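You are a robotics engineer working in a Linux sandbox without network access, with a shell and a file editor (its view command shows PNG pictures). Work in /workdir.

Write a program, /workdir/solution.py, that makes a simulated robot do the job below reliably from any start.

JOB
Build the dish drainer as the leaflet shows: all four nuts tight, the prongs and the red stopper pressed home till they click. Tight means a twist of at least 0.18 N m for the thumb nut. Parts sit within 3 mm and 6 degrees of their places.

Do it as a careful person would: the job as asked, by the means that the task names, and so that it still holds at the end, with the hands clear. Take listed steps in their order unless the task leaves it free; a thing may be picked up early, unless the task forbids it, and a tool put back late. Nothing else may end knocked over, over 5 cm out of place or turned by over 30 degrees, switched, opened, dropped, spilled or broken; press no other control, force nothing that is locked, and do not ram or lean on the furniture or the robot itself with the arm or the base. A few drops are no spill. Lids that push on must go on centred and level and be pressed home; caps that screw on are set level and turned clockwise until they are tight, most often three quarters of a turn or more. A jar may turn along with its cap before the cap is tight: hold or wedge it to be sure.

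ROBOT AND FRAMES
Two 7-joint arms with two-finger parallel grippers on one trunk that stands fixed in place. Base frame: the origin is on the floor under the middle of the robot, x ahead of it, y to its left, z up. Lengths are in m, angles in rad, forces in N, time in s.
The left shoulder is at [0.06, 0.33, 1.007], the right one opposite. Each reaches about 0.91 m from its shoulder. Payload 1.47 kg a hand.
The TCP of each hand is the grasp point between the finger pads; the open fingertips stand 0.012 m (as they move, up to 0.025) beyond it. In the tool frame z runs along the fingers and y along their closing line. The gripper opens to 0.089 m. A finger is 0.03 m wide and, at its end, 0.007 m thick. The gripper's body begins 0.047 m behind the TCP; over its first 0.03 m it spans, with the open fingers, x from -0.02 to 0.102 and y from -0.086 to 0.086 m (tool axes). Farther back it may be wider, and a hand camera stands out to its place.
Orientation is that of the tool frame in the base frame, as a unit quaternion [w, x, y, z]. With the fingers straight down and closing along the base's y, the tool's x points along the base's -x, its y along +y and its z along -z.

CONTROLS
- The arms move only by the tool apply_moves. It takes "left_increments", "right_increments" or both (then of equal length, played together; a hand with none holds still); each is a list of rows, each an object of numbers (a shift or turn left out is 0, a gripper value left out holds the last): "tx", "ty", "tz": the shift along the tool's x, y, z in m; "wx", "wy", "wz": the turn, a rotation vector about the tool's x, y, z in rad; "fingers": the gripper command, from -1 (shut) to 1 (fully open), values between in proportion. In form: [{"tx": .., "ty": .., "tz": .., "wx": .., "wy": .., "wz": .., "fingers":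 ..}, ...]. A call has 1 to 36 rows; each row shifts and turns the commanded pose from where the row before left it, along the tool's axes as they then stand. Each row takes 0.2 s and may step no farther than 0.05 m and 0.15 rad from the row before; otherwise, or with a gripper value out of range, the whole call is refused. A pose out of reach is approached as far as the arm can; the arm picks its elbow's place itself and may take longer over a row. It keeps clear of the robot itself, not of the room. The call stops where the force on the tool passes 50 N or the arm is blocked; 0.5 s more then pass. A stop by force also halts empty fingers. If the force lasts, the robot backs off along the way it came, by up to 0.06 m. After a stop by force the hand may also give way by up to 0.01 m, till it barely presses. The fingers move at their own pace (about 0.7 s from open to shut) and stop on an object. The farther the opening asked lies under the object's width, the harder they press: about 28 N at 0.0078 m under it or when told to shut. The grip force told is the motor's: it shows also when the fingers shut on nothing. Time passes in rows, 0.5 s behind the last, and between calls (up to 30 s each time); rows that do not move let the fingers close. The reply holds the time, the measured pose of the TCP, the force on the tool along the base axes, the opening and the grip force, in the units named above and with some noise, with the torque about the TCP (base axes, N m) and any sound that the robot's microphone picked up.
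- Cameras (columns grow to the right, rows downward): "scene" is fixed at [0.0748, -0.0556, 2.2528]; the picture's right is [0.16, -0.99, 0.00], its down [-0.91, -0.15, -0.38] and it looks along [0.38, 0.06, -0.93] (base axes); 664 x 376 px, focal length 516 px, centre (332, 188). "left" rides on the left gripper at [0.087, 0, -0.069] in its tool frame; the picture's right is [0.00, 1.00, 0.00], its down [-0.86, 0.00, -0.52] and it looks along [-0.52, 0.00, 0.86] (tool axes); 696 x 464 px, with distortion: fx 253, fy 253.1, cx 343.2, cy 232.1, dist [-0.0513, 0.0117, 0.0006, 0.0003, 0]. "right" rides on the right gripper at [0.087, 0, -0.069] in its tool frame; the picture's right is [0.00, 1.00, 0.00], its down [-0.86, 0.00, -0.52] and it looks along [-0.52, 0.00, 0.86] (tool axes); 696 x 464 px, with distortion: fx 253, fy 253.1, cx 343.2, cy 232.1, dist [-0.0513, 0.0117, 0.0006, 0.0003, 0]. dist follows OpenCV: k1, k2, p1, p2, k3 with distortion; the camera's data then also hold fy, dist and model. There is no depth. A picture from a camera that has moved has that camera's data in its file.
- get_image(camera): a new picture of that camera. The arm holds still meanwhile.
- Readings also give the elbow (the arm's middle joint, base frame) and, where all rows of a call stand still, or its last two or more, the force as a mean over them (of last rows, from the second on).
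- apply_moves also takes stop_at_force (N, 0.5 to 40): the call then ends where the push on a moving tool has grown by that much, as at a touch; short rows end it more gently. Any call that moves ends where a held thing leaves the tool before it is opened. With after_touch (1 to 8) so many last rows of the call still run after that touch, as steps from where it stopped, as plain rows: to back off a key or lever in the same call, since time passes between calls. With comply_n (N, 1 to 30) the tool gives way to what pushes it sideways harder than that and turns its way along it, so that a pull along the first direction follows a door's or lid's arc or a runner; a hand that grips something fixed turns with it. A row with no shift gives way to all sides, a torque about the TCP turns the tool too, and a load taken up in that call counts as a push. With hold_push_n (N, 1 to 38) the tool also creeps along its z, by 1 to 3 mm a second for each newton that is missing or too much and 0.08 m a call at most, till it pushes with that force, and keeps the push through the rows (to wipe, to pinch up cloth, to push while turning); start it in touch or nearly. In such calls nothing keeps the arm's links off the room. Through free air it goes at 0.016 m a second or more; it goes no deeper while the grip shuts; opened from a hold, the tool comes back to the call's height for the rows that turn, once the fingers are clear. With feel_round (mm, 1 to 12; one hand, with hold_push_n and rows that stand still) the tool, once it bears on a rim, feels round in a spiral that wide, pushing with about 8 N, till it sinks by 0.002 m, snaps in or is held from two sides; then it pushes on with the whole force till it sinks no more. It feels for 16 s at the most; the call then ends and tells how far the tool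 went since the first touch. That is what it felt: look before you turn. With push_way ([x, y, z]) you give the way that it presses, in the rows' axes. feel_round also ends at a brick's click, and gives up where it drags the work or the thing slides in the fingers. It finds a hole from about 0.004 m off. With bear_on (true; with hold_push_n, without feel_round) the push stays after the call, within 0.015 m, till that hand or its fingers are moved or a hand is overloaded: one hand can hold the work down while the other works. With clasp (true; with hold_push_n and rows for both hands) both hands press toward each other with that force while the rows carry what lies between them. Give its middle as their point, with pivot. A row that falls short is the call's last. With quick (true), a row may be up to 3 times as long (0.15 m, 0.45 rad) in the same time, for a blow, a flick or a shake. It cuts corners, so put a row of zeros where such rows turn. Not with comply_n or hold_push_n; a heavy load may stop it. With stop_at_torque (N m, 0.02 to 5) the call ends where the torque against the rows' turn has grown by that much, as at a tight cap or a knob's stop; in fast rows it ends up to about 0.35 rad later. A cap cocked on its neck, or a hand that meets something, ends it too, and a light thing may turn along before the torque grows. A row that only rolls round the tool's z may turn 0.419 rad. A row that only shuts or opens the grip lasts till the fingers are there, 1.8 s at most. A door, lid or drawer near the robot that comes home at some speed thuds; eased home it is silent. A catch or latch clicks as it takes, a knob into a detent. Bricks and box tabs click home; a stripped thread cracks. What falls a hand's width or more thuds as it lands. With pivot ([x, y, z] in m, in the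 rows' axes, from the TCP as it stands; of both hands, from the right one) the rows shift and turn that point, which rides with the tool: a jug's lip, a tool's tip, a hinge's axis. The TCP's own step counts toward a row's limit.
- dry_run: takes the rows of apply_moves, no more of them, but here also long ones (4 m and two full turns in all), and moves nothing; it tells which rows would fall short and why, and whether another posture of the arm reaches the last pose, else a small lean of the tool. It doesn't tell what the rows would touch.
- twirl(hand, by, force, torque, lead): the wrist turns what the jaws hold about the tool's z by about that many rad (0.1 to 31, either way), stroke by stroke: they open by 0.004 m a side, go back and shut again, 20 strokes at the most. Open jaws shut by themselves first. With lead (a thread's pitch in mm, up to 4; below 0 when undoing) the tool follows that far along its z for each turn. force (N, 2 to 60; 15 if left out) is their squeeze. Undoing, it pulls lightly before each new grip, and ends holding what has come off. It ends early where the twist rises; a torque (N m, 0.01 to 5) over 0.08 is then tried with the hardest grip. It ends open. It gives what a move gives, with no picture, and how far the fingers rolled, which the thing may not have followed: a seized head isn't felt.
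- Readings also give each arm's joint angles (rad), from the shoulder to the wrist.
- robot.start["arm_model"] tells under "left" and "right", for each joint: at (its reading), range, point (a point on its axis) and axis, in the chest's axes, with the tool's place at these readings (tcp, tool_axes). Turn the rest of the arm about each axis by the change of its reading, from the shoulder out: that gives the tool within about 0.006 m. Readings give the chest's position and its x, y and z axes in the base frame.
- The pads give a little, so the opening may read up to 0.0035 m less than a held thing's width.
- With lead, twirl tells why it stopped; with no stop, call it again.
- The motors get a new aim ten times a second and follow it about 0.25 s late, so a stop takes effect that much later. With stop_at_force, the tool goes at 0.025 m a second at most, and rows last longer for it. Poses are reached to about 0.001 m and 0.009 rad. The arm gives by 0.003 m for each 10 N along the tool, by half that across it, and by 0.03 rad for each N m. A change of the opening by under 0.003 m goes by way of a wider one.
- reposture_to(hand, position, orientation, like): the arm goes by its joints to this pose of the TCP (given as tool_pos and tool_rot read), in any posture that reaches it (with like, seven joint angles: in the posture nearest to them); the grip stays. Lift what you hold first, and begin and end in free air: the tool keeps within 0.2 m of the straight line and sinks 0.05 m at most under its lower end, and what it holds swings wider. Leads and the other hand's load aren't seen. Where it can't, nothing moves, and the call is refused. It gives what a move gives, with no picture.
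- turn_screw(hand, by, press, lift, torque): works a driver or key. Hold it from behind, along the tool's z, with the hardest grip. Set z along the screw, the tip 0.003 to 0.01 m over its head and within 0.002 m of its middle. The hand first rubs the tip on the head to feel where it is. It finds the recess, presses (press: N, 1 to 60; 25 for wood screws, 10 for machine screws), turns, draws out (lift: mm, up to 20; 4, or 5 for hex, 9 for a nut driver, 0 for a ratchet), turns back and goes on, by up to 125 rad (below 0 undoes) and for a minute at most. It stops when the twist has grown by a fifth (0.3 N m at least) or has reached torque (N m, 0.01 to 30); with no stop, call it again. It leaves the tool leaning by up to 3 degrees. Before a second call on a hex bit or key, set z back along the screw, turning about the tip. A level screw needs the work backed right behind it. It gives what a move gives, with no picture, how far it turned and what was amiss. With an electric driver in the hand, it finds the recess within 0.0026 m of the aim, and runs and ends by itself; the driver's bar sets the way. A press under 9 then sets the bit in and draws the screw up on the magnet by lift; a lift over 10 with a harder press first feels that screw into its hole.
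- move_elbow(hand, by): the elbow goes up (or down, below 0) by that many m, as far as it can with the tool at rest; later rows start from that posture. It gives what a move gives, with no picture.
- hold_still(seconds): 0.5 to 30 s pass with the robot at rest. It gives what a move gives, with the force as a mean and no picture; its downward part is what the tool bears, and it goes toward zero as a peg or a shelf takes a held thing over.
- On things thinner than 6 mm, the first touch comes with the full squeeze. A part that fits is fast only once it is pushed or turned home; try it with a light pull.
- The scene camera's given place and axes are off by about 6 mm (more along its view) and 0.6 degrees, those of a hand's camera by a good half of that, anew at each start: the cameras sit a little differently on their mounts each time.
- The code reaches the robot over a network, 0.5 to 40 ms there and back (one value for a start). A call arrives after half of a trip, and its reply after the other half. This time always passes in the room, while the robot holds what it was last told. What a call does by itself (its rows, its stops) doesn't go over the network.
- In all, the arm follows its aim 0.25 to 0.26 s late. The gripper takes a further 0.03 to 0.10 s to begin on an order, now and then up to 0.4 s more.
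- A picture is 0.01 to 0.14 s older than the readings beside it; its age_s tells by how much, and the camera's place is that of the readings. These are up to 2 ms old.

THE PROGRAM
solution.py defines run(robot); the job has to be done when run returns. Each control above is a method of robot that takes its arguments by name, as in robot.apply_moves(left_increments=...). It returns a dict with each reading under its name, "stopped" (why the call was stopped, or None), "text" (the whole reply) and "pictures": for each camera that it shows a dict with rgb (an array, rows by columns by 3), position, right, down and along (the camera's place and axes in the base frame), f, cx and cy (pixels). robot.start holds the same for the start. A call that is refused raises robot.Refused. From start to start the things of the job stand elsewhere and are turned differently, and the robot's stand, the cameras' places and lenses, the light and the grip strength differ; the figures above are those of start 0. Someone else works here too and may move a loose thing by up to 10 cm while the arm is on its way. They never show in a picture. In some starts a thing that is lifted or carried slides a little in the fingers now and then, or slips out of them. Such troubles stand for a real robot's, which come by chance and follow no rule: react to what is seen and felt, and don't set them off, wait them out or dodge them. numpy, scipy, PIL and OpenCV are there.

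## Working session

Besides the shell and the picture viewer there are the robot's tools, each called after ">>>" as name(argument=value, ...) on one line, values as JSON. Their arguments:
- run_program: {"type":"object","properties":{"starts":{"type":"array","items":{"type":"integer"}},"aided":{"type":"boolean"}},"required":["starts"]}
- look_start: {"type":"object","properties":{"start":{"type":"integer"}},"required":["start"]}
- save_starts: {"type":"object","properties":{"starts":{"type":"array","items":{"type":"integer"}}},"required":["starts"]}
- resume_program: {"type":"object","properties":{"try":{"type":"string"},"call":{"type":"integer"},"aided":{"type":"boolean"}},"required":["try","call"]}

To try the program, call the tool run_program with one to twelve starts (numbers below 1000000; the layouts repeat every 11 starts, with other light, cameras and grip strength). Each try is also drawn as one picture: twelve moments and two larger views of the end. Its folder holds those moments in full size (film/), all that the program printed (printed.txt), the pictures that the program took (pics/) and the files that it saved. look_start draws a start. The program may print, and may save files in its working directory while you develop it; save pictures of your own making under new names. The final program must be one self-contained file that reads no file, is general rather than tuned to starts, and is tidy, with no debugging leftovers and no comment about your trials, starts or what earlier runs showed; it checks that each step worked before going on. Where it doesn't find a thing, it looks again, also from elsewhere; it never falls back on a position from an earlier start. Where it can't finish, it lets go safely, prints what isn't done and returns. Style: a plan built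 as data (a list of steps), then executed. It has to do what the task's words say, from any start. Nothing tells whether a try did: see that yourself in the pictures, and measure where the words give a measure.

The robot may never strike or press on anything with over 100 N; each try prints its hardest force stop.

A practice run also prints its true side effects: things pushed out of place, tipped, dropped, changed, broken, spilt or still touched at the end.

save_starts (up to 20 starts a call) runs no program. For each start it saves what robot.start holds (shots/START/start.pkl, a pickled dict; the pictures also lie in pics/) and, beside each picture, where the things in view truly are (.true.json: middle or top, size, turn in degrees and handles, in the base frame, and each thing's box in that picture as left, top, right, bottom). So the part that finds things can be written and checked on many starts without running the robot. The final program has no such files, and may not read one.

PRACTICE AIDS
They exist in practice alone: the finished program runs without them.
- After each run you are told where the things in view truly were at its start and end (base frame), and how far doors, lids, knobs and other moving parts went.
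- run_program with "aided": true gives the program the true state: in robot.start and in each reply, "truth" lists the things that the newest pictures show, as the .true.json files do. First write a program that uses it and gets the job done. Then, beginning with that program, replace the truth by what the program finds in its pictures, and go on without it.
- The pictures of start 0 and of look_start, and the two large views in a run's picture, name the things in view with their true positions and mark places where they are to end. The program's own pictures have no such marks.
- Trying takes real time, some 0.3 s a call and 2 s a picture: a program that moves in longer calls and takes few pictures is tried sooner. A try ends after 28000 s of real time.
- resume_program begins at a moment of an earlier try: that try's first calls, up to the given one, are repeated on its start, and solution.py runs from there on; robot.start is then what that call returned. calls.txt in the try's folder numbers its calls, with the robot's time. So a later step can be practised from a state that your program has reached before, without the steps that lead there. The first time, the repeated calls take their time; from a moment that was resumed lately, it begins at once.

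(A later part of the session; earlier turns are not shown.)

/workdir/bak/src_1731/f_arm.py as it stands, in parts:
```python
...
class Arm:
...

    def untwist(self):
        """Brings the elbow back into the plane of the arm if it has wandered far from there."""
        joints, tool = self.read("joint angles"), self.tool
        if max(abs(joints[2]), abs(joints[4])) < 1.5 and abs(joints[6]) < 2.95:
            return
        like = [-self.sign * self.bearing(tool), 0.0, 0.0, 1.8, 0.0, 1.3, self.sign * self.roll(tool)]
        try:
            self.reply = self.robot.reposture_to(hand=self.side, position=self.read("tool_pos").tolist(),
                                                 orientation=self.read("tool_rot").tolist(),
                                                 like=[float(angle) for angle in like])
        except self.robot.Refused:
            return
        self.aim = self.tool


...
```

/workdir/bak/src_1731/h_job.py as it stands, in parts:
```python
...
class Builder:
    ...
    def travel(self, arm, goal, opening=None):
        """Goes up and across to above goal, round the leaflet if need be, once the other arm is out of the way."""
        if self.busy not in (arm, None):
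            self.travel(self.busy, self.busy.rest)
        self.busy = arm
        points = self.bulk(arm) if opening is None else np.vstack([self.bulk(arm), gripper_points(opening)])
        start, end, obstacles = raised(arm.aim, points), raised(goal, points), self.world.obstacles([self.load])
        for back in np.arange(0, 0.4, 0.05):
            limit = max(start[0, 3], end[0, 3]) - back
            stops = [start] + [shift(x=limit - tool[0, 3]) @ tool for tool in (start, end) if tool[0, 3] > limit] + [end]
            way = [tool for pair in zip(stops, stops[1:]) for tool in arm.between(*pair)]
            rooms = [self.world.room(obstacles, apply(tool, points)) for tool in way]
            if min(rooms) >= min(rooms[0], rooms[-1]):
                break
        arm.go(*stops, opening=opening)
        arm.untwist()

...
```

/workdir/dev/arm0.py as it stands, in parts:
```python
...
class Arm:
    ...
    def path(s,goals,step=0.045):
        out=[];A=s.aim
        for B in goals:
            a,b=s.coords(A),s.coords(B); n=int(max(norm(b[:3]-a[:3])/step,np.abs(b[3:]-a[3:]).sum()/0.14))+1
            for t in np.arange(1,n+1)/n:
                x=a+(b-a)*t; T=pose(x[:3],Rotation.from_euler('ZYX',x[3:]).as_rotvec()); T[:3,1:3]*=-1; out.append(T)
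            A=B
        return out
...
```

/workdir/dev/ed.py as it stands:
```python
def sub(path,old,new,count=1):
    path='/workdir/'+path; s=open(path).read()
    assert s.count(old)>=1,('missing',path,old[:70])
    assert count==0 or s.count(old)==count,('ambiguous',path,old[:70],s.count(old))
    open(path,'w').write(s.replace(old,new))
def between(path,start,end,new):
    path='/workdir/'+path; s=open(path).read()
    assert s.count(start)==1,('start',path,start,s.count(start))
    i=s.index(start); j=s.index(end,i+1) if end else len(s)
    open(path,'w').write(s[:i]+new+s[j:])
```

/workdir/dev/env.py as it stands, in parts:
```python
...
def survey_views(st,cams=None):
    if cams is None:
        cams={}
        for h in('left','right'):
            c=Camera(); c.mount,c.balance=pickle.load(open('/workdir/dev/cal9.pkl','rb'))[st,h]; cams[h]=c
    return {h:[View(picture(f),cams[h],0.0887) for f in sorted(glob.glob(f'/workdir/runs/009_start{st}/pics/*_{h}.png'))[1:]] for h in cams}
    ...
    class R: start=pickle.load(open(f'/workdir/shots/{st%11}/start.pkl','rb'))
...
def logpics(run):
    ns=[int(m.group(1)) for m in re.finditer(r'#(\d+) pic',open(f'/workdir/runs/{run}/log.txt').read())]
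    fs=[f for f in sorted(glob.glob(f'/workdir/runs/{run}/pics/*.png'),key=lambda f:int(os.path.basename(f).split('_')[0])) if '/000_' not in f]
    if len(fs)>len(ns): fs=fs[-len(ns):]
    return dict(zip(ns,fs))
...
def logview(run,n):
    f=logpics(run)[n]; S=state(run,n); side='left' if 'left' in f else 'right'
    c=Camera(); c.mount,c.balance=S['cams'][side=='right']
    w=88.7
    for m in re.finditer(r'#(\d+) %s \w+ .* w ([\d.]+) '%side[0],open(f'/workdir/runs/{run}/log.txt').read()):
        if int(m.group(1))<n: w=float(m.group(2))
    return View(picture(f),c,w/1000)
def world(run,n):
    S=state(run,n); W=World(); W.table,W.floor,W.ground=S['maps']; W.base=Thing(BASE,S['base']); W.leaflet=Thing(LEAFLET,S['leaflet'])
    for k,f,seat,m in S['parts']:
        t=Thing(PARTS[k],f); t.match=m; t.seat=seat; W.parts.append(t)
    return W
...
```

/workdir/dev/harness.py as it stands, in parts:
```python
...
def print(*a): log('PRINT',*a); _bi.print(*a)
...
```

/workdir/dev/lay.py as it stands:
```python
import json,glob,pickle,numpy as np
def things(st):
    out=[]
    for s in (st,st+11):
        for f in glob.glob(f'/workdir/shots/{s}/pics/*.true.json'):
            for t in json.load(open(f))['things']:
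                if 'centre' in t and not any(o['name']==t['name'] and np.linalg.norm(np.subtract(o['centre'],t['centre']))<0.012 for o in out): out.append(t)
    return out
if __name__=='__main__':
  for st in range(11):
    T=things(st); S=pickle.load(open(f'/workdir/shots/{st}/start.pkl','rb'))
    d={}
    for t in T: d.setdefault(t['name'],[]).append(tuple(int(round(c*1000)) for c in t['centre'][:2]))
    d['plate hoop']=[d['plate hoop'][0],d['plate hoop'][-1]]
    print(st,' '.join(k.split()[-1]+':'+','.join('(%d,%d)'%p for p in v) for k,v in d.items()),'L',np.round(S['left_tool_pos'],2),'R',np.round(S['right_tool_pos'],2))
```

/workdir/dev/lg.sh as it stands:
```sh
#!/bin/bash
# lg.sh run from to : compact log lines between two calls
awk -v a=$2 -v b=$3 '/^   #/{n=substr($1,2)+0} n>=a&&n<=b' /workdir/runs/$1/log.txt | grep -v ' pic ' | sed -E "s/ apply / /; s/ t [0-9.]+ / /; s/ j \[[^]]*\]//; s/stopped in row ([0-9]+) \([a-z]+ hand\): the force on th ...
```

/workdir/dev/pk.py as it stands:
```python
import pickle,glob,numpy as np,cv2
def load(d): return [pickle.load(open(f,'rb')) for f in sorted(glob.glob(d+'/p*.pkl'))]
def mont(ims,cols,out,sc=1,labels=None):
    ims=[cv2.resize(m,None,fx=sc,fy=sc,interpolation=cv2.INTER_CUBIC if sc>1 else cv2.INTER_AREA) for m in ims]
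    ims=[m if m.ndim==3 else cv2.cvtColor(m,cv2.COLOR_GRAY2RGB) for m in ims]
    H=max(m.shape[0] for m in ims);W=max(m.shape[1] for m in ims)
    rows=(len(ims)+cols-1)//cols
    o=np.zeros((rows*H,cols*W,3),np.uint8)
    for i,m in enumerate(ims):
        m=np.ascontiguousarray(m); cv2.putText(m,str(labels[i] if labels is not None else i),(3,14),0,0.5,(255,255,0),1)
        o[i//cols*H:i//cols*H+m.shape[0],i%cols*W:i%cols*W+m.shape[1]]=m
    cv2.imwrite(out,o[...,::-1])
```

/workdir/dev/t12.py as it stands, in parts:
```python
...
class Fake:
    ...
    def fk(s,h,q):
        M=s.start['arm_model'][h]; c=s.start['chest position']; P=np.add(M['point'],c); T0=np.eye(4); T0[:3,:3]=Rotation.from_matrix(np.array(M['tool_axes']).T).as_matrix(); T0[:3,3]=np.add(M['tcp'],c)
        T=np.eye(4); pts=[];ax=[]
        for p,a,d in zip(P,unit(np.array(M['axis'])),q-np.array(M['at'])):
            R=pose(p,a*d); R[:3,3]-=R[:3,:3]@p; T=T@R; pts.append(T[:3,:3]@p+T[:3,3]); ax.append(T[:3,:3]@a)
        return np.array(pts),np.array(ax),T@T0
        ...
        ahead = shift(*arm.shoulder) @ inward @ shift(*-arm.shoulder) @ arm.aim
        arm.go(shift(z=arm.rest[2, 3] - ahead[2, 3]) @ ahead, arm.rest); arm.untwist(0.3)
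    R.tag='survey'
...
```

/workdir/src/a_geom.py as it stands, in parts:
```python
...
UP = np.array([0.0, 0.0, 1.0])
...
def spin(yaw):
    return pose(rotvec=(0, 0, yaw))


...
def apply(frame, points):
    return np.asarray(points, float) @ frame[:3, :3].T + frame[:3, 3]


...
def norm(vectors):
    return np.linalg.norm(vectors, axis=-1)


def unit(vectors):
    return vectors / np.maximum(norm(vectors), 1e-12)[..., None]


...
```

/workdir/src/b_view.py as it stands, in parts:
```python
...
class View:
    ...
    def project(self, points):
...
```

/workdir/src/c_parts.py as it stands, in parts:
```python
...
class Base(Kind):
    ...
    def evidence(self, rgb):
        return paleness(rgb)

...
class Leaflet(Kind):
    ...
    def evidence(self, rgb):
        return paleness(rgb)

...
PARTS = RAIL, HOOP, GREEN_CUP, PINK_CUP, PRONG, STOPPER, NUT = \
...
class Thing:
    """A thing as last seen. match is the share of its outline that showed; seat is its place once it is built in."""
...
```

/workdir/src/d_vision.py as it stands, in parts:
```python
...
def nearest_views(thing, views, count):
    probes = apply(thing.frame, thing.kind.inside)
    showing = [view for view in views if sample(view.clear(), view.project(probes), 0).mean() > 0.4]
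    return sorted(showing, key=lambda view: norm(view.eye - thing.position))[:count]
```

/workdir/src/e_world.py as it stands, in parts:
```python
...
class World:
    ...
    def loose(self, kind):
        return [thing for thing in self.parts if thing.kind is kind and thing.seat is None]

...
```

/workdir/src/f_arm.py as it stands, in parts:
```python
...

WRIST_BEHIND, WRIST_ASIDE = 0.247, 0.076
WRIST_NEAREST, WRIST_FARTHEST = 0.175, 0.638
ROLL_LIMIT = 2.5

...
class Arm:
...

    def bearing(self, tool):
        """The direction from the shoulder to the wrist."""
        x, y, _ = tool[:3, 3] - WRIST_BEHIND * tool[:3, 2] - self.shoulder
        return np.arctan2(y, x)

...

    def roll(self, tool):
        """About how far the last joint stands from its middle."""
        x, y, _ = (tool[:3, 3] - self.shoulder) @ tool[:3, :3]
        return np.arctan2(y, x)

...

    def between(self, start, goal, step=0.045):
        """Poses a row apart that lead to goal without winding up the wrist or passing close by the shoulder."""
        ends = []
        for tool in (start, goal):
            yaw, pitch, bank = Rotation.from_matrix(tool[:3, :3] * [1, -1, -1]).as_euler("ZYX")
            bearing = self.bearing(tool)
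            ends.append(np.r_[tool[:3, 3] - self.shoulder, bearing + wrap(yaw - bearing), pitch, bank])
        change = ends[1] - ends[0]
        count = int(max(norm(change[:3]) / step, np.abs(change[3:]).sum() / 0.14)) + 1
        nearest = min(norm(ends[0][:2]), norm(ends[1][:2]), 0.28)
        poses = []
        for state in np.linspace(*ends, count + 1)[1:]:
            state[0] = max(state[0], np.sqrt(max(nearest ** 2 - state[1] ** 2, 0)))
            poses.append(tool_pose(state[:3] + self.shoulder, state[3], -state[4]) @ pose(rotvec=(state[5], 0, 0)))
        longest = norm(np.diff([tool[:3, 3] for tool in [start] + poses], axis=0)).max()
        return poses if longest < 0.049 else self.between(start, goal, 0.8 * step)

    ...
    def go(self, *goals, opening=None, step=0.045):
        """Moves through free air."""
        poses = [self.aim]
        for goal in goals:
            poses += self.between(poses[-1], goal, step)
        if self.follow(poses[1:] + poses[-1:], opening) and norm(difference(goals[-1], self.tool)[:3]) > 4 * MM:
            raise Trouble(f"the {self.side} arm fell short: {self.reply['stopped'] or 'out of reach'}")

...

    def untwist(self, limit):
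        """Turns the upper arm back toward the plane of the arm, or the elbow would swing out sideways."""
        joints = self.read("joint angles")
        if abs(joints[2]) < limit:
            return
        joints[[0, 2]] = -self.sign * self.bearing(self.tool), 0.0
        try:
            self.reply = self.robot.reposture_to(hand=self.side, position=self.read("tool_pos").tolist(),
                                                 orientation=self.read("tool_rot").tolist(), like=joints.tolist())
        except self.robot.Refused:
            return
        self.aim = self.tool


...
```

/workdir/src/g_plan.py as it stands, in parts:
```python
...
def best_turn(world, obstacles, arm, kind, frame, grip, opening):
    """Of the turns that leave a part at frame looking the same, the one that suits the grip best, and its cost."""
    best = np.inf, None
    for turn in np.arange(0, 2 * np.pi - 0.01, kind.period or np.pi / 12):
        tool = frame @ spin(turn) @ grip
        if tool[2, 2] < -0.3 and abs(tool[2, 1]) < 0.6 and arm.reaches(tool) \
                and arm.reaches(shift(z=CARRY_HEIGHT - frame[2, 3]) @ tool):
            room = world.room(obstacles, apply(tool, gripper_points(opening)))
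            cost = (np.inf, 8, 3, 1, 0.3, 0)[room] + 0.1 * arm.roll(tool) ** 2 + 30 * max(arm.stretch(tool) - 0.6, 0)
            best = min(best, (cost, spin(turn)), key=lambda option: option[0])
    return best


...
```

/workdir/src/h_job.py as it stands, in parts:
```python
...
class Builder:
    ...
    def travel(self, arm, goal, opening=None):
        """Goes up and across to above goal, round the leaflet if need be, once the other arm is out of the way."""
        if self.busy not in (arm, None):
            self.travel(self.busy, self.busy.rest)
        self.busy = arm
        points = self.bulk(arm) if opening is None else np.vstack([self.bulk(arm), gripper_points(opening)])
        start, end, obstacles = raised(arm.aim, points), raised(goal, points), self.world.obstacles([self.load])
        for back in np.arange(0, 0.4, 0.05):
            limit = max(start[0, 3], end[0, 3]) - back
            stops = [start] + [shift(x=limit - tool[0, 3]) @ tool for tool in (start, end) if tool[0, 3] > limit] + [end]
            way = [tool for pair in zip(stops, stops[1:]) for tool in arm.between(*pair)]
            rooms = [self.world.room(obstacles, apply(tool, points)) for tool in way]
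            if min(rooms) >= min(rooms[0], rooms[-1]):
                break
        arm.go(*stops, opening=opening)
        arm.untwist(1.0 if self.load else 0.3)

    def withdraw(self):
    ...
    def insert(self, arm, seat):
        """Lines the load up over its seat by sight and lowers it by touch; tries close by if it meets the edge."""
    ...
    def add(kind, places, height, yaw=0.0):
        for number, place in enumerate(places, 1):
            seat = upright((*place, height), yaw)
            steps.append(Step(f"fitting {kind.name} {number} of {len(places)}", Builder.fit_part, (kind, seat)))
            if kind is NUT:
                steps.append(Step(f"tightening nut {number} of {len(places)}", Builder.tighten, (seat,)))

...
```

```bash
cd /workdir && python - <<'EOF'
import sys; sys.path.insert(0,'dev')
from ed import *
sub('src/f_arm.py','def untwist(self, limit):','def untwist(self):')
sub('src/f_arm.py','< limit:','< TWIST_LIMIT:')
sub('src/f_arm.py','ROLL_LIMIT = 2.5','ROLL_LIMIT, TWIST_LIMIT = 2.5, 0.35')
sub('src/h_job.py','''        arm.go(*stops, opening=opening)
        arm.untwist(1.0 if self.load else 0.3)
''','''        for stop in stops:
            for tool in arm.between(arm.aim, stop)[::-6][::-1]:
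                arm.go(tool, opening=opening)
                arm.untwist()
''')
sub('dev/t12.py','arm.untwist(0.3)','arm.untwist()')
EOF
(OMP_NUM_THREADS=1 python dev/t12.py 0 2 4 6 8 10 > tmp/o1 2>&1 &  OMP_NUM_THREADS=1 python dev/t12.py 1 3 5 7 > tmp/o2 2>&1; OMP_NUM_THREADS=1 python dev/t7.py > tmp/o3; wait); cat tmp/o1 tmp/o2 tmp/o3
```

```text
0 wall -0.68 near 0.40 elbow [-0.05 -0.4   1.28] around gap 0.192 pink cup [ 0.69 -0.47  0.94] qmax [1.22 0.64 1.48 2.65] n 13 dev 0.007
2 wall -0.63 near 0.35 elbow [-0.04 -0.42  1.27] around gap 0.125 green cup [ 0.54 -0.46  0.94] qmax [2.45 2.03 1.28 2.87] n 12 dev 0.017
4 wall -0.67 near 0.45 elbow [-0.04 -0.41  1.27] around gap 0.118 stopper [ 0.65 -0.48  0.9 ] qmax [0.95 0.73 0.77 2.74] n 8 dev 0.005
6 wall -0.72 near 0.40 elbow [-0.05 -0.39  1.28] around gap 0.187 hoop [ 0.67 -0.47  0.96] qmax [1.02 0.47 0.85 2.72] n 11 dev 0.004
8 wall -0.63 near 0.36 elbow [-0.05 -0.41  1.27] around gap 0.149 pink cup [ 0.58 -0.44  0.94] qmax [1.06 0.6  0.87 2.6 ] n 13 dev 0.006
10 wall -0.67 near 0.40 elbow [-0.04 -0.42  1.27] around gap 0.128 green cup [ 0.54 -0.49  0.94] qmax [2.42 2.03 2.39 2.72] n 15 dev 0.048
1 wall -0.77 near 0.45 elbow [-0.04 -0.42  1.27] around gap 0.178 green cup [ 0.78 -0.6   0.94] qmax [0.94 0.5  0.83 2.69] n 14 dev 0.006
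3 wall -0.72 near 0.30 elbow [ 0.05 -0.46  1.27]  gap 0.118 stopper [ 0.33 -0.54  0.89] qmax [1.4  0.83 0.86 2.42] n 25 dev 0.006
5 wall -0.63 near 0.36 elbow [-0.04 -0.45  1.26] around gap 0.121 around [ 0.38 -0.37  1.04] qmax [1.02 0.63 0.87 2.7 ] n 12 dev 0.010
7 wall -0.63 near 0.21 elbow [-0.04 -0.42  1.27] around gap 0.156 around [ 0.38 -0.37  1.04] qmax [1.05 0.69 0.89 2.82] n 19 dev 0.009
0 drag45 l rL1 rL1 nR0 t09 nL0 t99 nR1/2 t99 nL2/6 t99 hR0 hR0 hR0 hR0 hR0 hR0 sR0 gR0 pR0 pL0 pL0 pL0 2s
1 drag75 [r pr>530,-339] l rL2/4 rL1 nL0/2 t90 nL2/6 t09 nL0 t99 nL1/3 t09 hR0 hR1 hR1 hR1/1 hR1/1 hR1 sR0 gR1/4 pR0 pL0 pR0 pL1/4 2s
2 drag0 rL0 rL0 nL1 t90 nL1/2 t99 nL1 t93 nL1/3 t99 hR0 hR0 hR0 hR0 hR0 hR0 sR0 gR0 pR2/6 pL0 pL0 pL0 2s
3 drag0 rL0 rL1 nL0 t99 nL1 t99 nL1/-2 t99 nL1 t99 hR0 hR0 hR0 hR0 hR0 hR0 sR0 gR0 pR0 pL0 pL0 pL1/2 2s
4 drag60 [r gr>550,-319] l rL1/2 rL1 nL0 t90 nL1/3 t09 nL1/2 t90 nL1 t99 hR0/1 hR1/1 hR0 hR0 hR0 hR0 sR0 gR0 pR0 pL0 pL0 pL1/4 2s
5 drag0 rL1/2 rL1 nL0 t90 nL1 t99 nL1/-2 t90 nL1/2 t99 hR0 hR0 hR0 hR0 hR0 hR0 sR2 gR0 pL0 pL0 pL0 pL0/2 1s
6 drag40 [r pi>510,-339] l rL1/2 rL0 nL0 t90 nL1/3 t09 nL1 t99 nL0 t99 hR0 hR0 hR0 hR0 hR0 hR0 sR2/2 gR0 pR0 pL0 pL0 pL0 1s
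7 drag0 rL0 rL1 nL0 t90 nL0 t99 nL0 t92 nR0 t99 hR0 hR0 hR0 hR0 hR0 hR0 sR3/-3 gR0 pR0 pL0 pL0 pL1/-3 1s
8 drag0 rL0 rL1 nL0 t90 nL1/2 t09 nL0 t90 nL1 t99 hR0/1 hR1 hR0 hR0 hR0 hR0 sR0 gR0 pR0 pL0 pL0 pL0/2 1s
9 drag80 [r gr>550,-279] [l nu>550,420] [l nu>610,420] l rL0 rL1 nL0 t90 nL1/2 t09 nL0 t90 nL0 t99 hR0/1 hR1/1 hR0 hR0 hR0 hR0 sR0 gR0 pR0 pL0 pL0 pL0 1s
10 drag35 l rL1/2 rL6/-3 nL0 t90 nL1/3 t09 nL1/3 t99 nL2/3 t99 hR0/1 hR0 hR0 hR0 hR0 hR0 sR3/6 gR0 pR0 pL0 pL0 pL1/4 2s
```

```bash
cd /workdir && cat >> dev/t12.py <<'EOF'
    if os.environ.get('V'):
        i=Q[:,0].argmax()
        for r in R.rec[i-14:i+3:2]: print(r[0],r[1],r[2],r[4],r[3][3])
EOF
V=1 python dev/t12.py 2 10
```

```text
2 wall -0.63 near 0.35 elbow [-0.04 -0.42  1.27] around gap 0.125 green cup [ 0.54 -0.46  0.94] qmax [2.45 2.03 1.28 2.87] n 12 dev 0.017
right pink cup [ 0.13  0.43  0.06  1.8  -0.12  0.31  0.12] [ 0.74 -0.2   0.94] [ 0.23 -0.31  1.25]
right pink cup [ 0.14  0.34  0.08  1.95 -0.12  0.26  0.11] [ 0.7  -0.18  0.94] [ 0.2  -0.3   1.27]
right pink cup [ 0.18  0.16  0.14  2.19 -0.12  0.19  0.11] [ 0.63 -0.14  0.94] [ 0.16 -0.31  1.29]
right pink cup [ 0.23  0.01  0.21  2.39 -0.1   0.15  0.11] [ 0.55 -0.09  0.94] [ 0.11 -0.31  1.3 ]
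right pink cup [ 0.27 -0.07  0.24  2.47 -0.08  0.14  0.12] [ 0.51 -0.07  0.94] [ 0.09 -0.31  1.3 ]
right pink cup [ 0.46  0.16 -0.09  2.44 -0.88 -0.08  0.81] [ 0.51 -0.07  0.86] [ 0.15 -0.29  1.29]
right pink cup [ 1.16  0.43 -0.88  2.33 -1.28 -0.36  1.34] [ 0.51 -0.07  0.82] [ 0.16 -0.21  1.26]
right pink cup [ 2.45 -0.1  -2.03  2.45 -0.77  0.07  0.67] [ 0.51 -0.07  0.9 ] [ 0.13 -0.33  1.3 ]
right pink cup [ 1.73 -0.17 -1.27  2.43 -0.69  0.21  0.58] [ 0.51 -0.07  0.94] [ 0.11 -0.36  1.3 ]
10 wall -0.67 near 0.40 elbow [-0.04 -0.42  1.27] around gap 0.128 green cup [ 0.54 -0.49  0.94] qmax [2.42 2.03 2.39 2.72] n 15 dev 0.048
right stopper [ 0.35  0.47 -0.15  1.9  -0.    0.19  0.13] [ 0.72 -0.2   0.9 ] [ 0.23 -0.28  1.25]
right stopper [ 0.49  0.26 -0.22  2.21 -0.08  0.08  0.2 ] [ 0.64 -0.17  0.9 ] [ 0.18 -0.28  1.28]
right stopper [ 0.8   0.07 -0.49  2.46 -0.43  0.03  0.5 ] [ 0.56 -0.14  0.9 ] [ 0.12 -0.3   1.3 ]
right stopper [ 0.93 -0.03 -0.62  2.53 -0.81  0.05  0.83] [ 0.51 -0.13  0.9 ] [ 0.1  -0.32  1.3 ]
right stopper [ 0.46  0.25 -0.19  2.27 -2.08 -0.04  2.1 ] [ 0.51 -0.13  0.82] [ 0.17 -0.28  1.28]
right stopper [ 0.3   0.35  0.02  2.22 -2.39  0.04  2.42] [ 0.51 -0.13  0.78] [ 0.2  -0.28  1.26]
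right stopper [ 1.86  0.1  -1.55  2.58 -0.77 -0.11  0.83] [ 0.51 -0.13  0.86] [ 0.1  -0.29  1.3 ]
right stopper [ 2.42  0.09 -2.03  2.59 -0.25 -0.    0.39] [ 0.51 -0.13  0.9 ] [ 0.09 -0.29  1.3 ]
right green cup [ 2.42  0.09 -2.03  2.59 -0.25 -0.    0.39] [ 0.51 -0.13  0.9 ] [ 0.09 -0.29  1.3 ]
```

```bash
cd /workdir && python - <<'EOF'
import sys; sys.path.insert(0,'dev')
from ed import *
between('src/f_arm.py','    def bearing(self, tool):','    def roll(self, tool):','''    def wrist(self, tool):
        """Where the wrist's middle joint is, seen from the shoulder."""
        line = tool[:3, 3] - WRIST_BEHIND * tool[:3, 2] - self.shoulder
        return line - WRIST_ASIDE * unit(line - line @ tool[:3, 2] * tool[:3, 2])

    def bearing(self, tool):
        x, y, _ = self.wrist(tool)
        return np.arctan2(y, x)

    def stretch(self, tool):
        return norm(self.wrist(tool))

    def bend(self, tool):
        """The angle between the forearm and the tool; near zero, small moves make the arm flail."""
        stretch = self.stretch(tool)
        slope = np.arccos((FOREARM ** 2 + stretch ** 2 - UPPER_ARM ** 2) / (2 * FOREARM * stretch)) + FOREARM_KINK \\
            - np.arcsin(self.wrist(tool)[2] / stretch)
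        return np.arccos(apply(spin(self.bearing(tool)), (np.cos(slope), 0, -np.sin(slope))) @ tool[:3, 2])

''')
sub('src/f_arm.py','WRIST_BEHIND, WRIST_ASIDE = 0.247, 0.076\n','UPPER_ARM, FOREARM, FOREARM_KINK = 0.298, 0.351, -0.22\nWRIST_BEHIND, WRIST_ASIDE = 0.247, 0.076\n')
sub('src/g_plan.py','''            cost = (np.inf, 8, 3, 1, 0.3, 0)[room] + 0.1 * arm.roll(tool) ** 2 + 30 * max(arm.stretch(tool) - 0.6, 0)
            best = min(best, (cost, spin(turn)), key=lambda option: option[0])''','''            cost = (np.inf, 8, 3, 1, 0.3, 0)[room] + arm.strain(tool)
            best = min(best, (cost, spin(turn)), key=lambda option: option[0])''')
sub('src/f_arm.py','''    def between(self, start''','''    def strain(self, tool):
        return 0.1 * self.roll(tool) ** 2 + 30 * max(self.stretch(tool) - 0.6, 0) + 10 * max(0.3 - self.bend(tool), 0)

    def between(self, start''')
EOF
cat >> dev/t12.py <<'EOF'
    e=[B.arms[r[0]=='right'].bend(R.fk(r[0],r[2])[2])-abs(r[2][5]) for r in R.rec[::5]]; print('   bend err',np.percentile(e,[5,50,95]),'min j6',Q[:,5].min().round(2))
EOF
(OMP_NUM_THREADS=1 python dev/t12.py 0 2 4 10 > tmp/o1 2>&1 &  OMP_NUM_THREADS=1 python dev/t12.py 1 3 5 7 > tmp/o2 2>&1; wait); cat tmp/o1 tmp/o2
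```

```text
0 wall -0.68 near 0.40 elbow [-0.05 -0.41  1.27] around gap 0.193 pink cup [ 0.69 -0.47  0.94] qmax [1.21 0.64 1.48 2.65] n 13 dev 0.007
   bend err [0.4  0.44 0.44] min j6 0.11
2 wall -0.63 near 0.35 elbow [-0.04 -0.43  1.27] around gap 0.125 green cup [ 0.54 -0.46  0.94] qmax [0.95 0.68 1.54 2.87] n 11 dev 0.007
   bend err [0.4  0.44 0.44] min j6 0.07
4 wall -0.67 near 0.45 elbow [-0.04 -0.41  1.27] around gap 0.118 stopper [ 0.65 -0.48  0.9 ] qmax [0.92 0.73 0.78 2.74] n 8 dev 0.005
   bend err [0.41 0.44 0.44] min j6 0.04
10 wall -0.67 near 0.40 elbow [-0.04 -0.43  1.27] around gap 0.128 green cup [ 0.54 -0.49  0.94] qmax [1.59 1.18 1.85 2.72] n 13 dev 0.006
   bend err [0.4  0.44 0.44] min j6 0.02
1 wall -0.77 near 0.45 elbow [ 0.29 -0.4   1.18] hoop gap 0.183 green cup [ 0.78 -0.6   0.94] qmax [0.94 2.61 2.46 2.69] n 16 dev 0.012
   bend err [-1.21  0.43  0.44] min j6 0.04
3 wall -0.72 near 0.30 elbow [ 0.05 -0.46  1.27]  gap 0.118 stopper [ 0.33 -0.54  0.77] qmax [1.4  0.83 0.85 2.42] n 25 dev 0.006
   bend err [0.39 0.44 0.44] min j6 0.41
5 wall -0.63 near 0.36 elbow [-0.04 -0.46  1.26] around gap 0.115 around [ 0.38 -0.37  1.04] qmax [1.04 0.63 0.87 2.7 ] n 12 dev 0.011
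   bend err [0.42 0.44 0.44] min j6 0.35
7 wall -0.63 near 0.21 elbow [-0.04 -0.42  1.27] around gap 0.155 around [ 0.38 -0.37  1.04] qmax [1.05 0.69 0.88 2.82] n 19 dev 0.009
   bend err [0.41 0.44 0.44] min j6 0.4
```

```bash
cd /workdir && sed -i 's/0.298, 0.351, -0.22/0.298, 0.351, 0.22/' src/f_arm.py && sed -i 's/i=Q\[:,0\].argmax()/i=(Q[:,2]>1.2).argmax()/' dev/t12.py && (OMP_NUM_THREADS=1 python dev/t12.py 0 2 4 10 > tmp/o1 2>&1 &  V=1 OMP_NUM_THREADS=1 python dev/t12.py 1 > tmp/o2 2>&1; wait); cat tmp/o1 tmp/o2
```

```text
0 wall -0.68 near 0.40 elbow [-0.05 -0.41  1.27] around gap 0.193 pink cup [ 0.69 -0.47  0.94] qmax [1.21 0.64 1.48 2.65] n 13 dev 0.007
   bend err [-0.02  0.    0.02] min j6 0.11
2 wall -0.63 near 0.35 elbow [-0.04 -0.43  1.27] around gap 0.125 green cup [ 0.54 -0.46  0.94] qmax [0.95 0.68 1.25 2.87] n 16 dev 0.007
   bend err [-0.01  0.    0.02] min j6 0.25
4 wall -0.67 near 0.45 elbow [-0.04 -0.41  1.27] around gap 0.118 stopper [ 0.65 -0.48  0.9 ] qmax [0.92 0.73 0.78 2.74] n 9 dev 0.008
   bend err [-0.01  0.    0.01] min j6 0.31
10 wall -0.67 near 0.40 elbow [-0.04 -0.43  1.27] around gap 0.128 green cup [ 0.54 -0.49  0.94] qmax [2.34 1.93 2.39 2.72] n 13 dev 0.050
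   bend err [-0.01  0.    0.02] min j6 0.0
1 wall -0.77 near 0.45 elbow [ 0.29 -0.4   1.18] hoop gap 0.183 green cup [ 0.78 -0.6   0.94] qmax [1.05 0.99 1.64 2.69] n 18 dev 0.018
   bend err [-0.02  0.    0.03] min j6 0.14
```

```bash
cd /workdir && dev/lg.sh 014_start138 556 660 150 | grep -vE 'spot (rail|hoop|green|pink|prong|nut)|fit check_base' | cut -c1-150 | head -70; ls runs/014_start138/*stop*.jpg | head
```

```text
 #556 r 12 [ 764.3 -474.7 890.1] F [-0.2, 0.5, 0.8] Tz -0.01 w 44.0 0.2 
 spot stopper [ 767.7 -475.8 740. ] s0.81 m0.85
 fit relocate stopper m0.85 [0. 0. 0. 0. 0. 0.] [ 767.7 -475.8 740. ]
 #558 r 4 [ 764.4 -474.2 788.5] F [-0.4, 0.2, 0.4] Tz 0.0 w 44.0 0.0 
 fit relocate stopper m0.75 [-0.4 0. 0. 0. 0. 0. ] [ 767.3 -475.8 740. ]
 #560 r 1 [ 764.5 -474. 786.5] F [0.8, 0.4, -0.1] Tz -0.01 w 44.0 0.0 
 #561 r 4 [ 764.8 -475.9 774. ] F [0.9, 0.2, -0.4] Tz 0.0 w 44.0 0.1 {force': 5} 
 #562 r 1 [ 764.7 -476.2 774. ] F [0.4, -1.2, 0.2] Tz 0.01 w 25.7 27.6 
 #563 r 4 [ 763.8 -475.4 799.6] F [-0.5, -0.7, 0.1] Tz 0.01 w 25.7 27.5 
> insert
 #564 r 13 [ 509.5 -164.1 896.8] F [-0.2, 0.2, -1.0] Tz -0.01 w 25.7 27.8 
 fit check_load stopper m0.69 [ 0.4 -0.7 -0.2 0.3 -0.2 0. ] [ 511.9 -162.7 863.1]
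 #566 r 4 [ 510.4 -166.2 800.1] F [-0.2, -0.9, 0.7] Tz -0.02 w 25.7 28.3 
 fit check_load stopper m0.77 [-0.6 -0.2 -0.3 0.1 -0.6 0. ] [ 512.1 -164.7 766.6]
 #568 r 1 [ 511.6 -165.7 798.5] F [0.1, 0.1, 0.4] Tz 0.0 w 25.7 28.3 
 #569 r 1 [ 510. -165.2 794.5] F [-1.1, 0.2, -0.1] Tz 0.01 w 25.7 27.6 
 #570 r 1 [ 511.4 -164.4 792.9] F [-0.1, 0.3, 0.1] Tz 0.0 w 25.7 27.7 
 #571 r 10 [ 511.8 -164.1 787.5] F [0.0, 0.2, 0.8] Tz 0.0 w 25.7 28.0 {force': 4} STOP r5 
 #572 r 2 [ 510.6 -166.3 799.8] F [-0.7, 0.3, -0.1] Tz 0.05 w 25.7 28.0 
 fit check_load stopper m0.77 [ 0.2 -0. -0. -0. -0.1 0. ] [ 512.7 -164.6 766.4]
 #574 r 1 [ 510.6 -165.4 797.7] F [-0.5, -0.2, 0.3] Tz -0.05 w 25.7 28.3 
 #575 r 1 [ 511.6 -164.7 795.2] F [-0.1, -0.1, -0.8] Tz 0.02 w 25.7 28.0 
 #576 r 1 [ 511.1 -164.9 792.5] F [0.8, 0.2, -0.5] Tz -0.02 w 25.7 28.1 
 #577 r 10 [ 510.6 -165.1 786.7] F [-0.1, -0.2, 1.3] Tz 0.0 w 25.7 28.3 {force': 4} STOP r6 
 #578 r 10 [ 510.6 -165.1 786.6] F [-0.5, 0.5, 2.2] Tz 0.01 w 25.7 28.2 {force': 14} STOP r6 
 #579 r 10 [ 512. -164.5 782.8] F [-9.7, -1.1, 21.6] Tz -0.01 w 25.3 27.8 {force': 26} 
 #580 r 1 [ 510.6 -167.3 786.4] F [0.1, 0.0, 0.2] Tz 0.02 w 25.3 28.1 
 #581 r 1 [ 510.7 -164.9 795. ] F [0.4, -0.3, 0.3] Tz 0.02 w 25.3 28.1 
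 #582 r 1 [ 513.1 -165. 792.7] F [0.0, 0.4, 0.5] Tz 0.02 w 25.3 28.3 
 #583 r 10 [ 514.2 -165.4 785.1] F [-0.2, 0.2, -0.1] Tz 0.0 w 25.3 27.4 {force': 4} STOP r7 
 #584 r 9 [ 513.9 -164.5 784.8] F [-0.2, -0.8, 0.6] Tz -0.02 w 25.3 28.2 {force': 14} STOP r7 
 #585 r 9 [ 514. -163.5 783.2] F [-0.1, -0.3, 0.3] Tz 0.01 w 24.4 28.1 {force': 26} STOP r9 
 #586 r 1 [ 511.3 -165.7 796.2] F [0.8, -0.7, -0.6] Tz -0.01 w 24.4 28.2 
 #587 r 1 [ 512.5 -163.6 795.1] F [0.5, 0.2, 0.0] Tz 0.0 w 24.4 27.9 
 #588 r 1 [ 512.7 -164. 793. ] F [-0.8, 0.1, 0.6] Tz 0.01 w 24.4 27.9 
 #589 r 10 [ 512.5 -164.4 782.3] F [-0.1, -0.2, 1.0] Tz -0.02 w 24.4 27.9 {force': 4} STOP r8 
 #590 r 7 [ 512.5 -164.4 782.3] F [-1.2, -0.7, 1.4] Tz -0.01 w 24.4 28.2 {force': 14} STOP r7 
 #591 r 7 [ 512.8 -164.3 781.9] F [-9.4, -2.5, 21.3] Tz -0.01 w 24.4 28.2 {force': 26} 
 #592 r 1 [ 509.9 -165.5 786.9] F [0.3, -0.1, -0.2] Tz 0.01 w 24.4 27.1 
 #593 r 1 [ 511.2 -163.3 795.5] F [-0.6, -0.3, 1.2] Tz 0.02 w 24.4 27.4 
 #594 r 1 [ 509.5 -164.1 791.3] F [0.0, 0.0, -0.3] Tz 0.01 w 24.4 28.2 
 #595 r 9 [ 509.7 -163.2 784.2] F [-0.7, 0.0, -0.1] Tz -0.01 w 24.4 27.8 {force': 4} STOP r7 
 #596 r 8 [ 511.9 -164.3 782.6] F [2.3, -0.4, 2.6] Tz 0.02 w 24.4 28.1 {force': 14} STOP r8 
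 #597 r 7 [ 512.5 -164.4 781.8] F [-3.2, -5.2, 17.2] Tz -0.02 w 24.4 27.6 {force': 26} 
 #598 r 2 [ 509.8 -164.5 799.5] F [-0.7, 0.0, -0.4] Tz 0.0 w 24.4 27.6 
 fit check_load stopper m0.00 [ 0.2 -0.1 0.1 0. 0.1 0. ] [ 511.6 -162.9 766. ]
 #600 r 1 [ 509.1 -165.8 797.9] F [-0.3, -0.1, 0.0] Tz -0.02 w 24.4 27.6 
 #601 r 1 [ 509.8 -164.4 795.1] F [0.3, -0.3, 0.7] Tz 0.01 w 24.4 28.2 
 #602 r 1 [ 509.5 -165.5 793. ] F [0.0, 0.6, -0.3] Tz 0.01 w 24.4 27.9 
 #603 r 10 [ 509.7 -166.8 784.4] F [0.1, -0.4, 0.3] Tz 0.02 w 24.4 28.1 {force': 4} STOP r6 
 #604 r 8 [ 512.5 -164.6 782.4] F [0.1, 0.3, 1.9] Tz -0.03 w 24.4 27.1 {force': 14} STOP r8 
 #605 r 7 [ 512.9 -164.3 781.9] F [-10.4, -3.6, 21.7] Tz 0.0 w 24.4 28.4 {force': 26} 
 #606 r 1 [ 510.2 -166.6 786.5] F [0.1, 0.4, 0.6] Tz 0.02 w 24.4 28.1 
 #607 r 1 [ 511.7 -166.1 795.7] F [0.3, 0.2, -1.0] Tz -0.01 w 24.4 28.1 
 #608 r 1 [ 510. -167.4 792.5] F [0.1, -0.1, -0.2] Tz 0.04 w 24.4 28.0 
 #609 r 10 [ 509.9 -167.7 784.7] F [-0.7, -0.3, 0.8] Tz 0.02 w 24.4 27.7 {force': 4} STOP r7 
 #610 r 9 [ 512.7 -165.5 781.8] F [-0.9, 0.2, 1.1] Tz 0.01 w 25.3 27.9 {force': 14} STOP r9 
 #611 r 7 [ 513. -165.1 781.4] F [-9.7, -1.1, 18.6] Tz -0.01 w 25.3 28.6 {force': 26} 
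 #612 r 1 [ 512.4 -167.4 787.9] F [0.1, 0.1, -0.1] Tz -0.01 w 25.3 27.8 
 #613 r 1 [ 512. -166.5 795.4] F [-0.1, -0.3, 0.3] Tz -0.04 w 25.3 27.9 
 #614 r 1 [ 512.5 -166.4 791.7] F [-0.2, 1.0, -0.9] Tz 0.0 w 25.3 27.9 
 #615 r 9 [ 512.2 -167.1 782.9] F [-0.2, -0.6, 0.5] Tz 0.06 w 25.3 28.2 {force': 4} STOP r7 
 #616 r 7 [ 513. -165.9 782. ] F [0.5, 1.3, 2.0] Tz -0.02 w 25.3 27.6 {force': 14} STOP r7 
 #617 r 7 [ 513.1 -165.4 781.4] F [-7.1, 0.3, 18.9] Tz -0.02 w 25.3 27.7 {force': 26} 
 #618 r 1 [ 513.5 -168.2 787.3] F [-0.2, 0.7, -0.1] Tz 0.01 w 25.3 28.2 
 #619 r 1 [ 513.5 -165.9 795.4] F [0.1, 0.1, 0.5] Tz 0.0 w 25.3 27.6 
 #620 r 1 [ 514.1 -166. 792.5] F [-0.9, -0.9, 0.4] Tz 0.02 w 25.3 27.8 
 #621 r 10 [ 512.9 -164.7 781.9] F [-0.5, 0.2, 0.1] Tz 0.01 w 25.3 28.4 {force': 4} STOP r8 
 #622 r 7 [ 513.3 -164.8 782. ] F [-0.3, -0.8, 2.2] Tz 0.01 w 25.3 28.0 {force': 14} STOP r6 
 #623 r 7 [ 513.7 -164.6 781.7] F [-8.0, -3.6, 18.6] Tz -0.04 w 25.3 27.7 {force': 26} 
runs/014_start138/d0557_stop.jpg
runs/014_start138/d0559_stop.jpg
runs/014_start138/d0565_stop.jpg
runs/014_start138/d0567_stop.jpg
runs/014_start138/d0573_stop.jpg
runs/014_start138/d0599_stop.jpg
runs/014_start138/d0625_stop.jpg
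runs/014_start138/d0651_stop.jpg
runs/014_start138/d0658_stop.jpg
runs/014_start138/d0664_stop.jpg
```

```bash
cd /workdir && grep -n -A32 "pick_up ('stopper" runs/011_start122/log.txt | grep -E '#|load' | sed -E 's/ j \[[^]]*\]//; s/ +/ /g; s/the force on.*one//' | cut -c1-170 | tail -14; cat > dev/t11.py <<'EOF'
from env import *
ims=[]
S=[('014_start138',n) for n in (559,565,567,599)]+[('011_start122',int(f[-13:-9])) for f in sorted(glob.glob('runs/011_start122/d*stop.jpg'))[-4:]]
for run,n in S:
    v=logview(run,n); e=cv2.blur(STOPPER.evidence(v.rgb).astype(np.float32),(15,15)); c=cv2.minMaxLoc(e[100:380,250:450])[3]; c=np.add(c,(250,100))
    m=cv2.getRectSubPix(v.raw,(110,130),(348.,float(c[1])-10)); m=(255*np.clip(m/200.,0,1)**0.7).astype(np.uint8)
    ims.append(cv2.resize(m,None,fx=3,fy=3,interpolation=cv2.INTER_CUBIC))
print(S); cv2.imwrite('tmp/a.png',np.vstack([np.hstack(ims[i:i+4]) for i in (0,4)])[...,::-1])
EOF
python dev/t11.py
```

```text
[('014_start138', 559), ('014_start138', 565), ('014_start138', 567), ('014_start138', 599)]Traceback (most recent call last):
  File "/workdir/dev/t11.py", line 8, in <module>
    print(S); cv2.imwrite('tmp/a.png',np.vstack([np.hstack(ims[i:i+4]) for i in (0,4)])[...,::-1])
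                                                 ~~~~~~~~~^^^^^^^^^^^^
    return _nx.concatenate(arrs, 1, dtype=dtype, casting=casting)
           ~~~~~~~~~~~~~~~^^^^^^^^^^^^^^^^^^^^^^^^^^^^^^^^^^^^^^^
ValueError: need at least one array to concatenate
```

View /workdir/tmp/a.png

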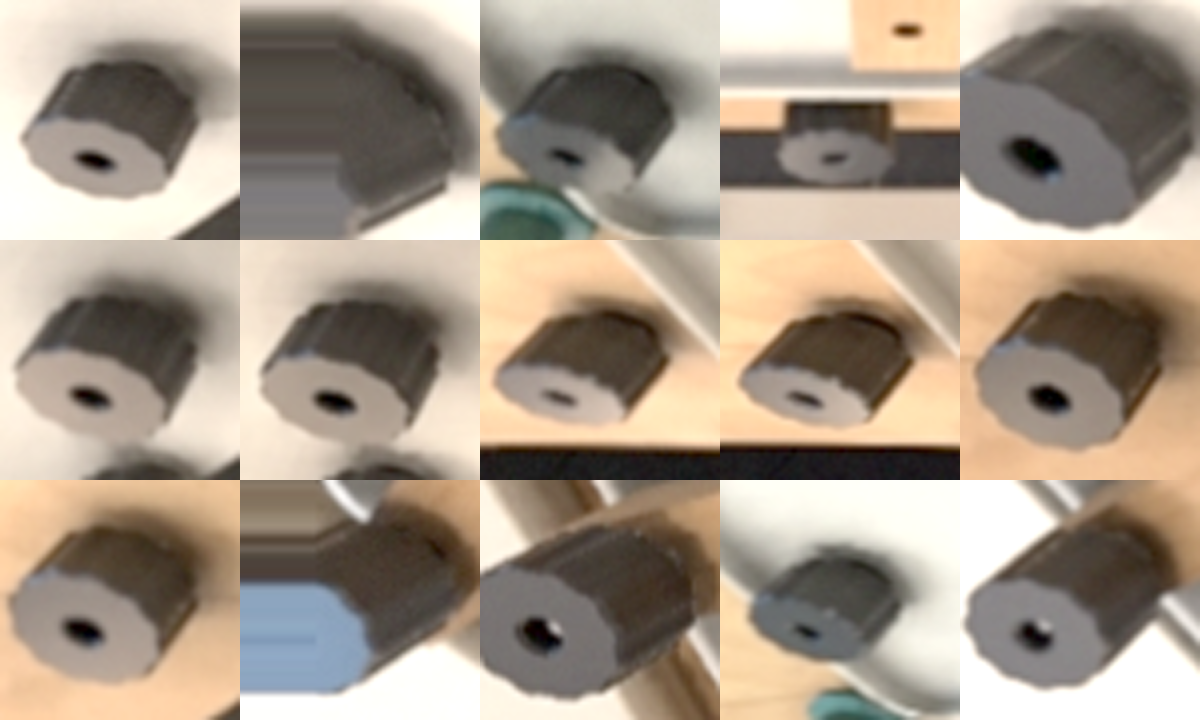

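```bash
cd /workdir && for r in $(grep -l "pick_up ('stopper" runs/*/log.txt); do echo $r; grep -A44 -m1 "pick_up ('stopper" $r | grep -E 'load|STOP|heard' | sed -E 's/ j \[[^]]*\]//; s/ +/ /g; s/the force on.*one//' | cut -c1-190 | head -5; done; sed -i "s/+\[('011_start122'.*/+[(r,int(re.search(r'#(\\\\d+) pic',L[i-1]).group(1))) for r in ('011_start122','013_start122') for L in [open(f'runs\/{r}\/log.txt').read().split('\\\\n')] for i,l in enumerate(L) if 'check_load stopper' in l][:4]/" dev/t11.py; python dev/t11.py
```

```text
runs/011_start129/log.txt
 fit check_load stopper m0.81 [ 0. -0. -0. 0.1 -0. 0. ] [507.5 -76.3 864.4]
 fit check_load stopper m0.76 [-0.2 0. 0. -0. 0. 0. ] [507.5 -76.5 765. ]
 #538 r apply 7 t 766.0 [509. -76.7 782.7] F [0.0, 0.5, -0.2] Tz -0.01 w 24.0 28.1 {'stop_at_force': 4} STOP stopped in row 7 (right hand): the force on the tool changed by as much as was as
runs/013_start122/log.txt
 fit check_load stopper m0.83 [ 0.4 -0.5 -0. 0.2 -0. -0. ] [ 541.1 -221.1 866.2]
 fit check_load stopper m0.79 [-0. -0.1 0. 0.1 0. -0. ] [ 541.4 -220.7 767.2]
 #622 r apply 8 t 946.5 [ 540.1 -223. 783.5] F [-0.4, -1.6, -1.7] Tz -0.01 w 24.2 27.9 {'stop_at_force': 4} STOP stopped in row 8 (right hand): the force on the tool changed by as much as wa
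runs/014_start138/log.txt
 fit check_load stopper m0.69 [ 0.4 -0.7 -0.2 0.3 -0.2 0. ] [ 511.9 -162.7 863.1]
 fit check_load stopper m0.77 [-0.6 -0.2 -0.3 0.1 -0.6 0. ] [ 512.1 -164.7 766.6]
 #571 r apply 10 t 832.5 [ 511.8 -164.1 787.5] F [0.0, 0.2, 0.8] Tz 0.0 w 25.7 28.0 {'stop_at_force': 4} STOP stopped in row 5 (right hand): the force on the tool changed by as much as was a
 fit check_load stopper m0.77 [ 0.2 -0. -0. -0. -0.1 0. ] [ 512.7 -164.6 766.4]
 #577 r apply 10 t 837.4 [ 510.6 -165.1 786.7] F [-0.1, -0.2, 1.3] Tz 0.0 w 25.7 28.3 {'stop_at_force': 4} STOP stopped in row 6 (right hand): the force on the tool changed by as much as was
[('014_start138', 559), ('014_start138', 565), ('014_start138', 567), ('014_start138', 599), ('013_start122', 616), ('013_start122', 618)]Traceback (most recent call last):
  File "/workdir/dev/t11.py", line 8, in <module>
    print(S); cv2.imwrite('tmp/a.png',np.vstack([np.hstack(ims[i:i+4]) for i in (0,4)])[...,::-1])
                                      ~~~~~~~~~^^^^^^^^^^^^^^^^^^^^^^^^^^^^^^^^^^^^^^^^
    return _nx.concatenate(arrs, 0, dtype=dtype, casting=casting)
           ~~~~~~~~~~~~~~~^^^^^^^^^^^^^^^^^^^^^^^^^^^^^^^^^^^^^^^
ValueError: all the input array dimensions except for the concatenation axis must match exactly, but along dimension 1, the array at index 0 has size 1320 and the array at index 1 has size 660
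```

```bash
cd /workdir && sed -i "s/'011_start122','013/'011_start129','013/" dev/t11.py; python dev/t11.py
```

```text
[('014_start138', 559), ('014_start138', 565), ('014_start138', 567), ('014_start138', 599), ('011_start129', 532), ('011_start129', 534), ('013_start122', 616), ('013_start122', 618)]
```

View /workdir/tmp/a.png

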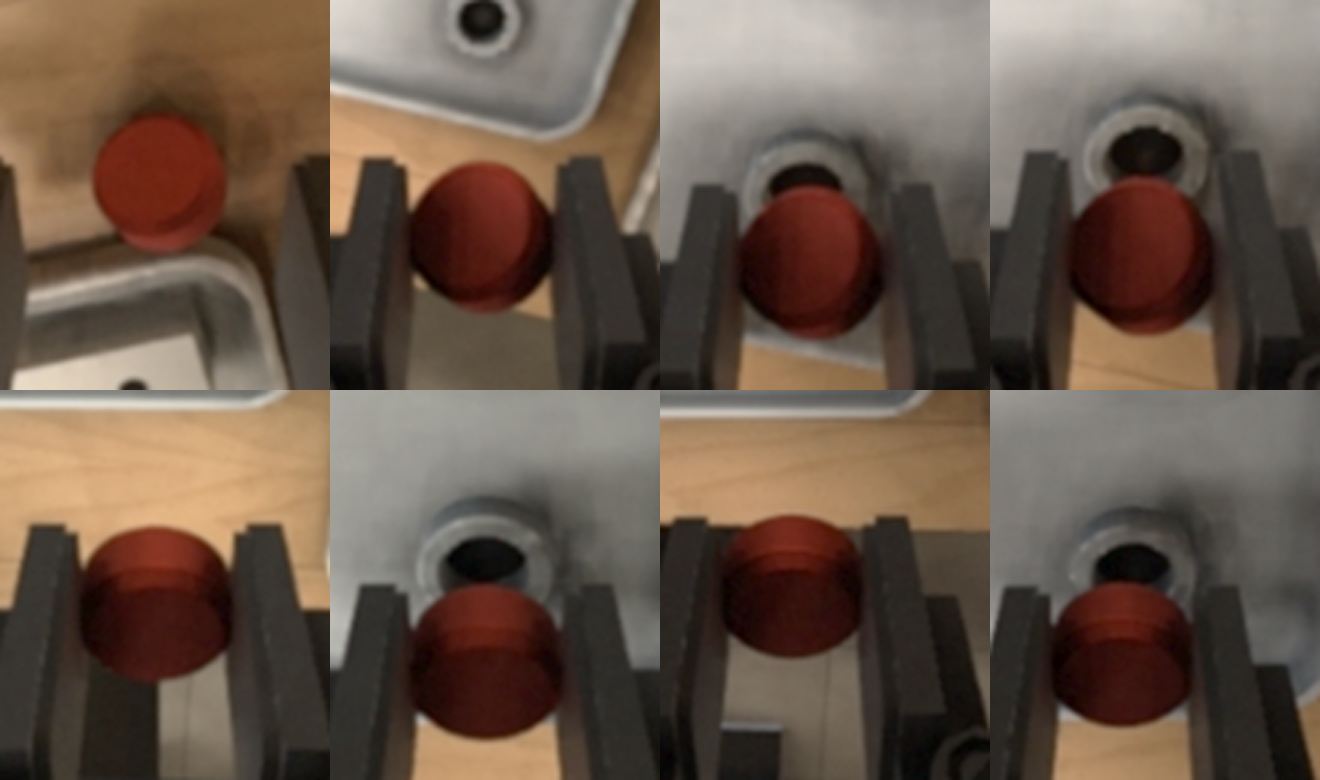

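```bash
cd /workdir && grep -E 'spot stopper' runs/014_start138/log.txt | head -12 | cut -c1-100; cat > dev/t11.py <<'EOF'
from env import *
ims=[]; WS=pickle.load(open('dev/worlds.pkl','rb'))
for st in list(range(110,121))+[138]:
    if st==138: vs=[logview('014_start138',n) for n in list(logpics('014_start138'))[:16]]; t=world('014_start138',0).loose(STOPPER)[0]
    else: V=survey_views(st); vs=V['left']+V['right']; t=[Thing(STOPPER,f) for k,f in WS[st][5] if PARTS[k] is STOPPER][0]
    col=[]; print(st,t.position*1000)
    for v in nearest_views(t,vs,3):
        c=v.project(t.position+.008*UP); m=cv2.getRectSubPix(v.raw,(40,40),(float(c[0]),float(c[1]))); m=(255*np.clip(m/200.,0,1)**0.7).astype(np.uint8)
        col.append(cv2.resize(m,None,fx=3,fy=3,interpolation=cv2.INTER_CUBIC))
    ims.append(np.vstack(col))
cv2.imwrite('tmp/a.png',np.hstack(ims)[...,::-1])
EOF
python dev/t11.py | tr '\n' ' '
```

```text
  spot stopper [ 764.  -477.1  740. ] s0.71 m0.59
  spot stopper [ 767.6 -475.7  740. ] s0.85 m0.82
  spot stopper [ 767.7 -477.2  740. ] s0.83 m0.67
  spot stopper [ 767.4 -475.8  740. ] s0.85 m0.77
  spot stopper [ 767.7 -475.8  740. ] s0.81 m0.85
  spot stopper [ 780.5 -483.3  740. ] s0.84 m1.00
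  spot stopper [ 780.3 -484.1  740. ] s0.83 m1.00
  spot stopper [ 777.6 -483.2  740. ] s0.81 m0.70
  spot stopper [ 780.3 -484.   740. ] s0.82 m1.00
110 [ 398.54 -374.73  740.  ] 111 [ 575.82 -415.58  744.  ] 112 [364.58 -77.12 740.  ] 113 [ 328.83 -536.21  740.  ] 114 [ 645.36 -465.4   740.  ] 115 [ 714.34 -293.61  740.  ] 116 [ 767.13 -475.78  740.  ] 117 [ 227.62 -234.94  740.  ] 118 [ 507.61 -282.02  744.  ] 119 [ 687.48 -450.47  740.  ] 120 [ 862.24 -239.11  740.  ] 138 [ 764.01 -477.06  740.  ] 
```

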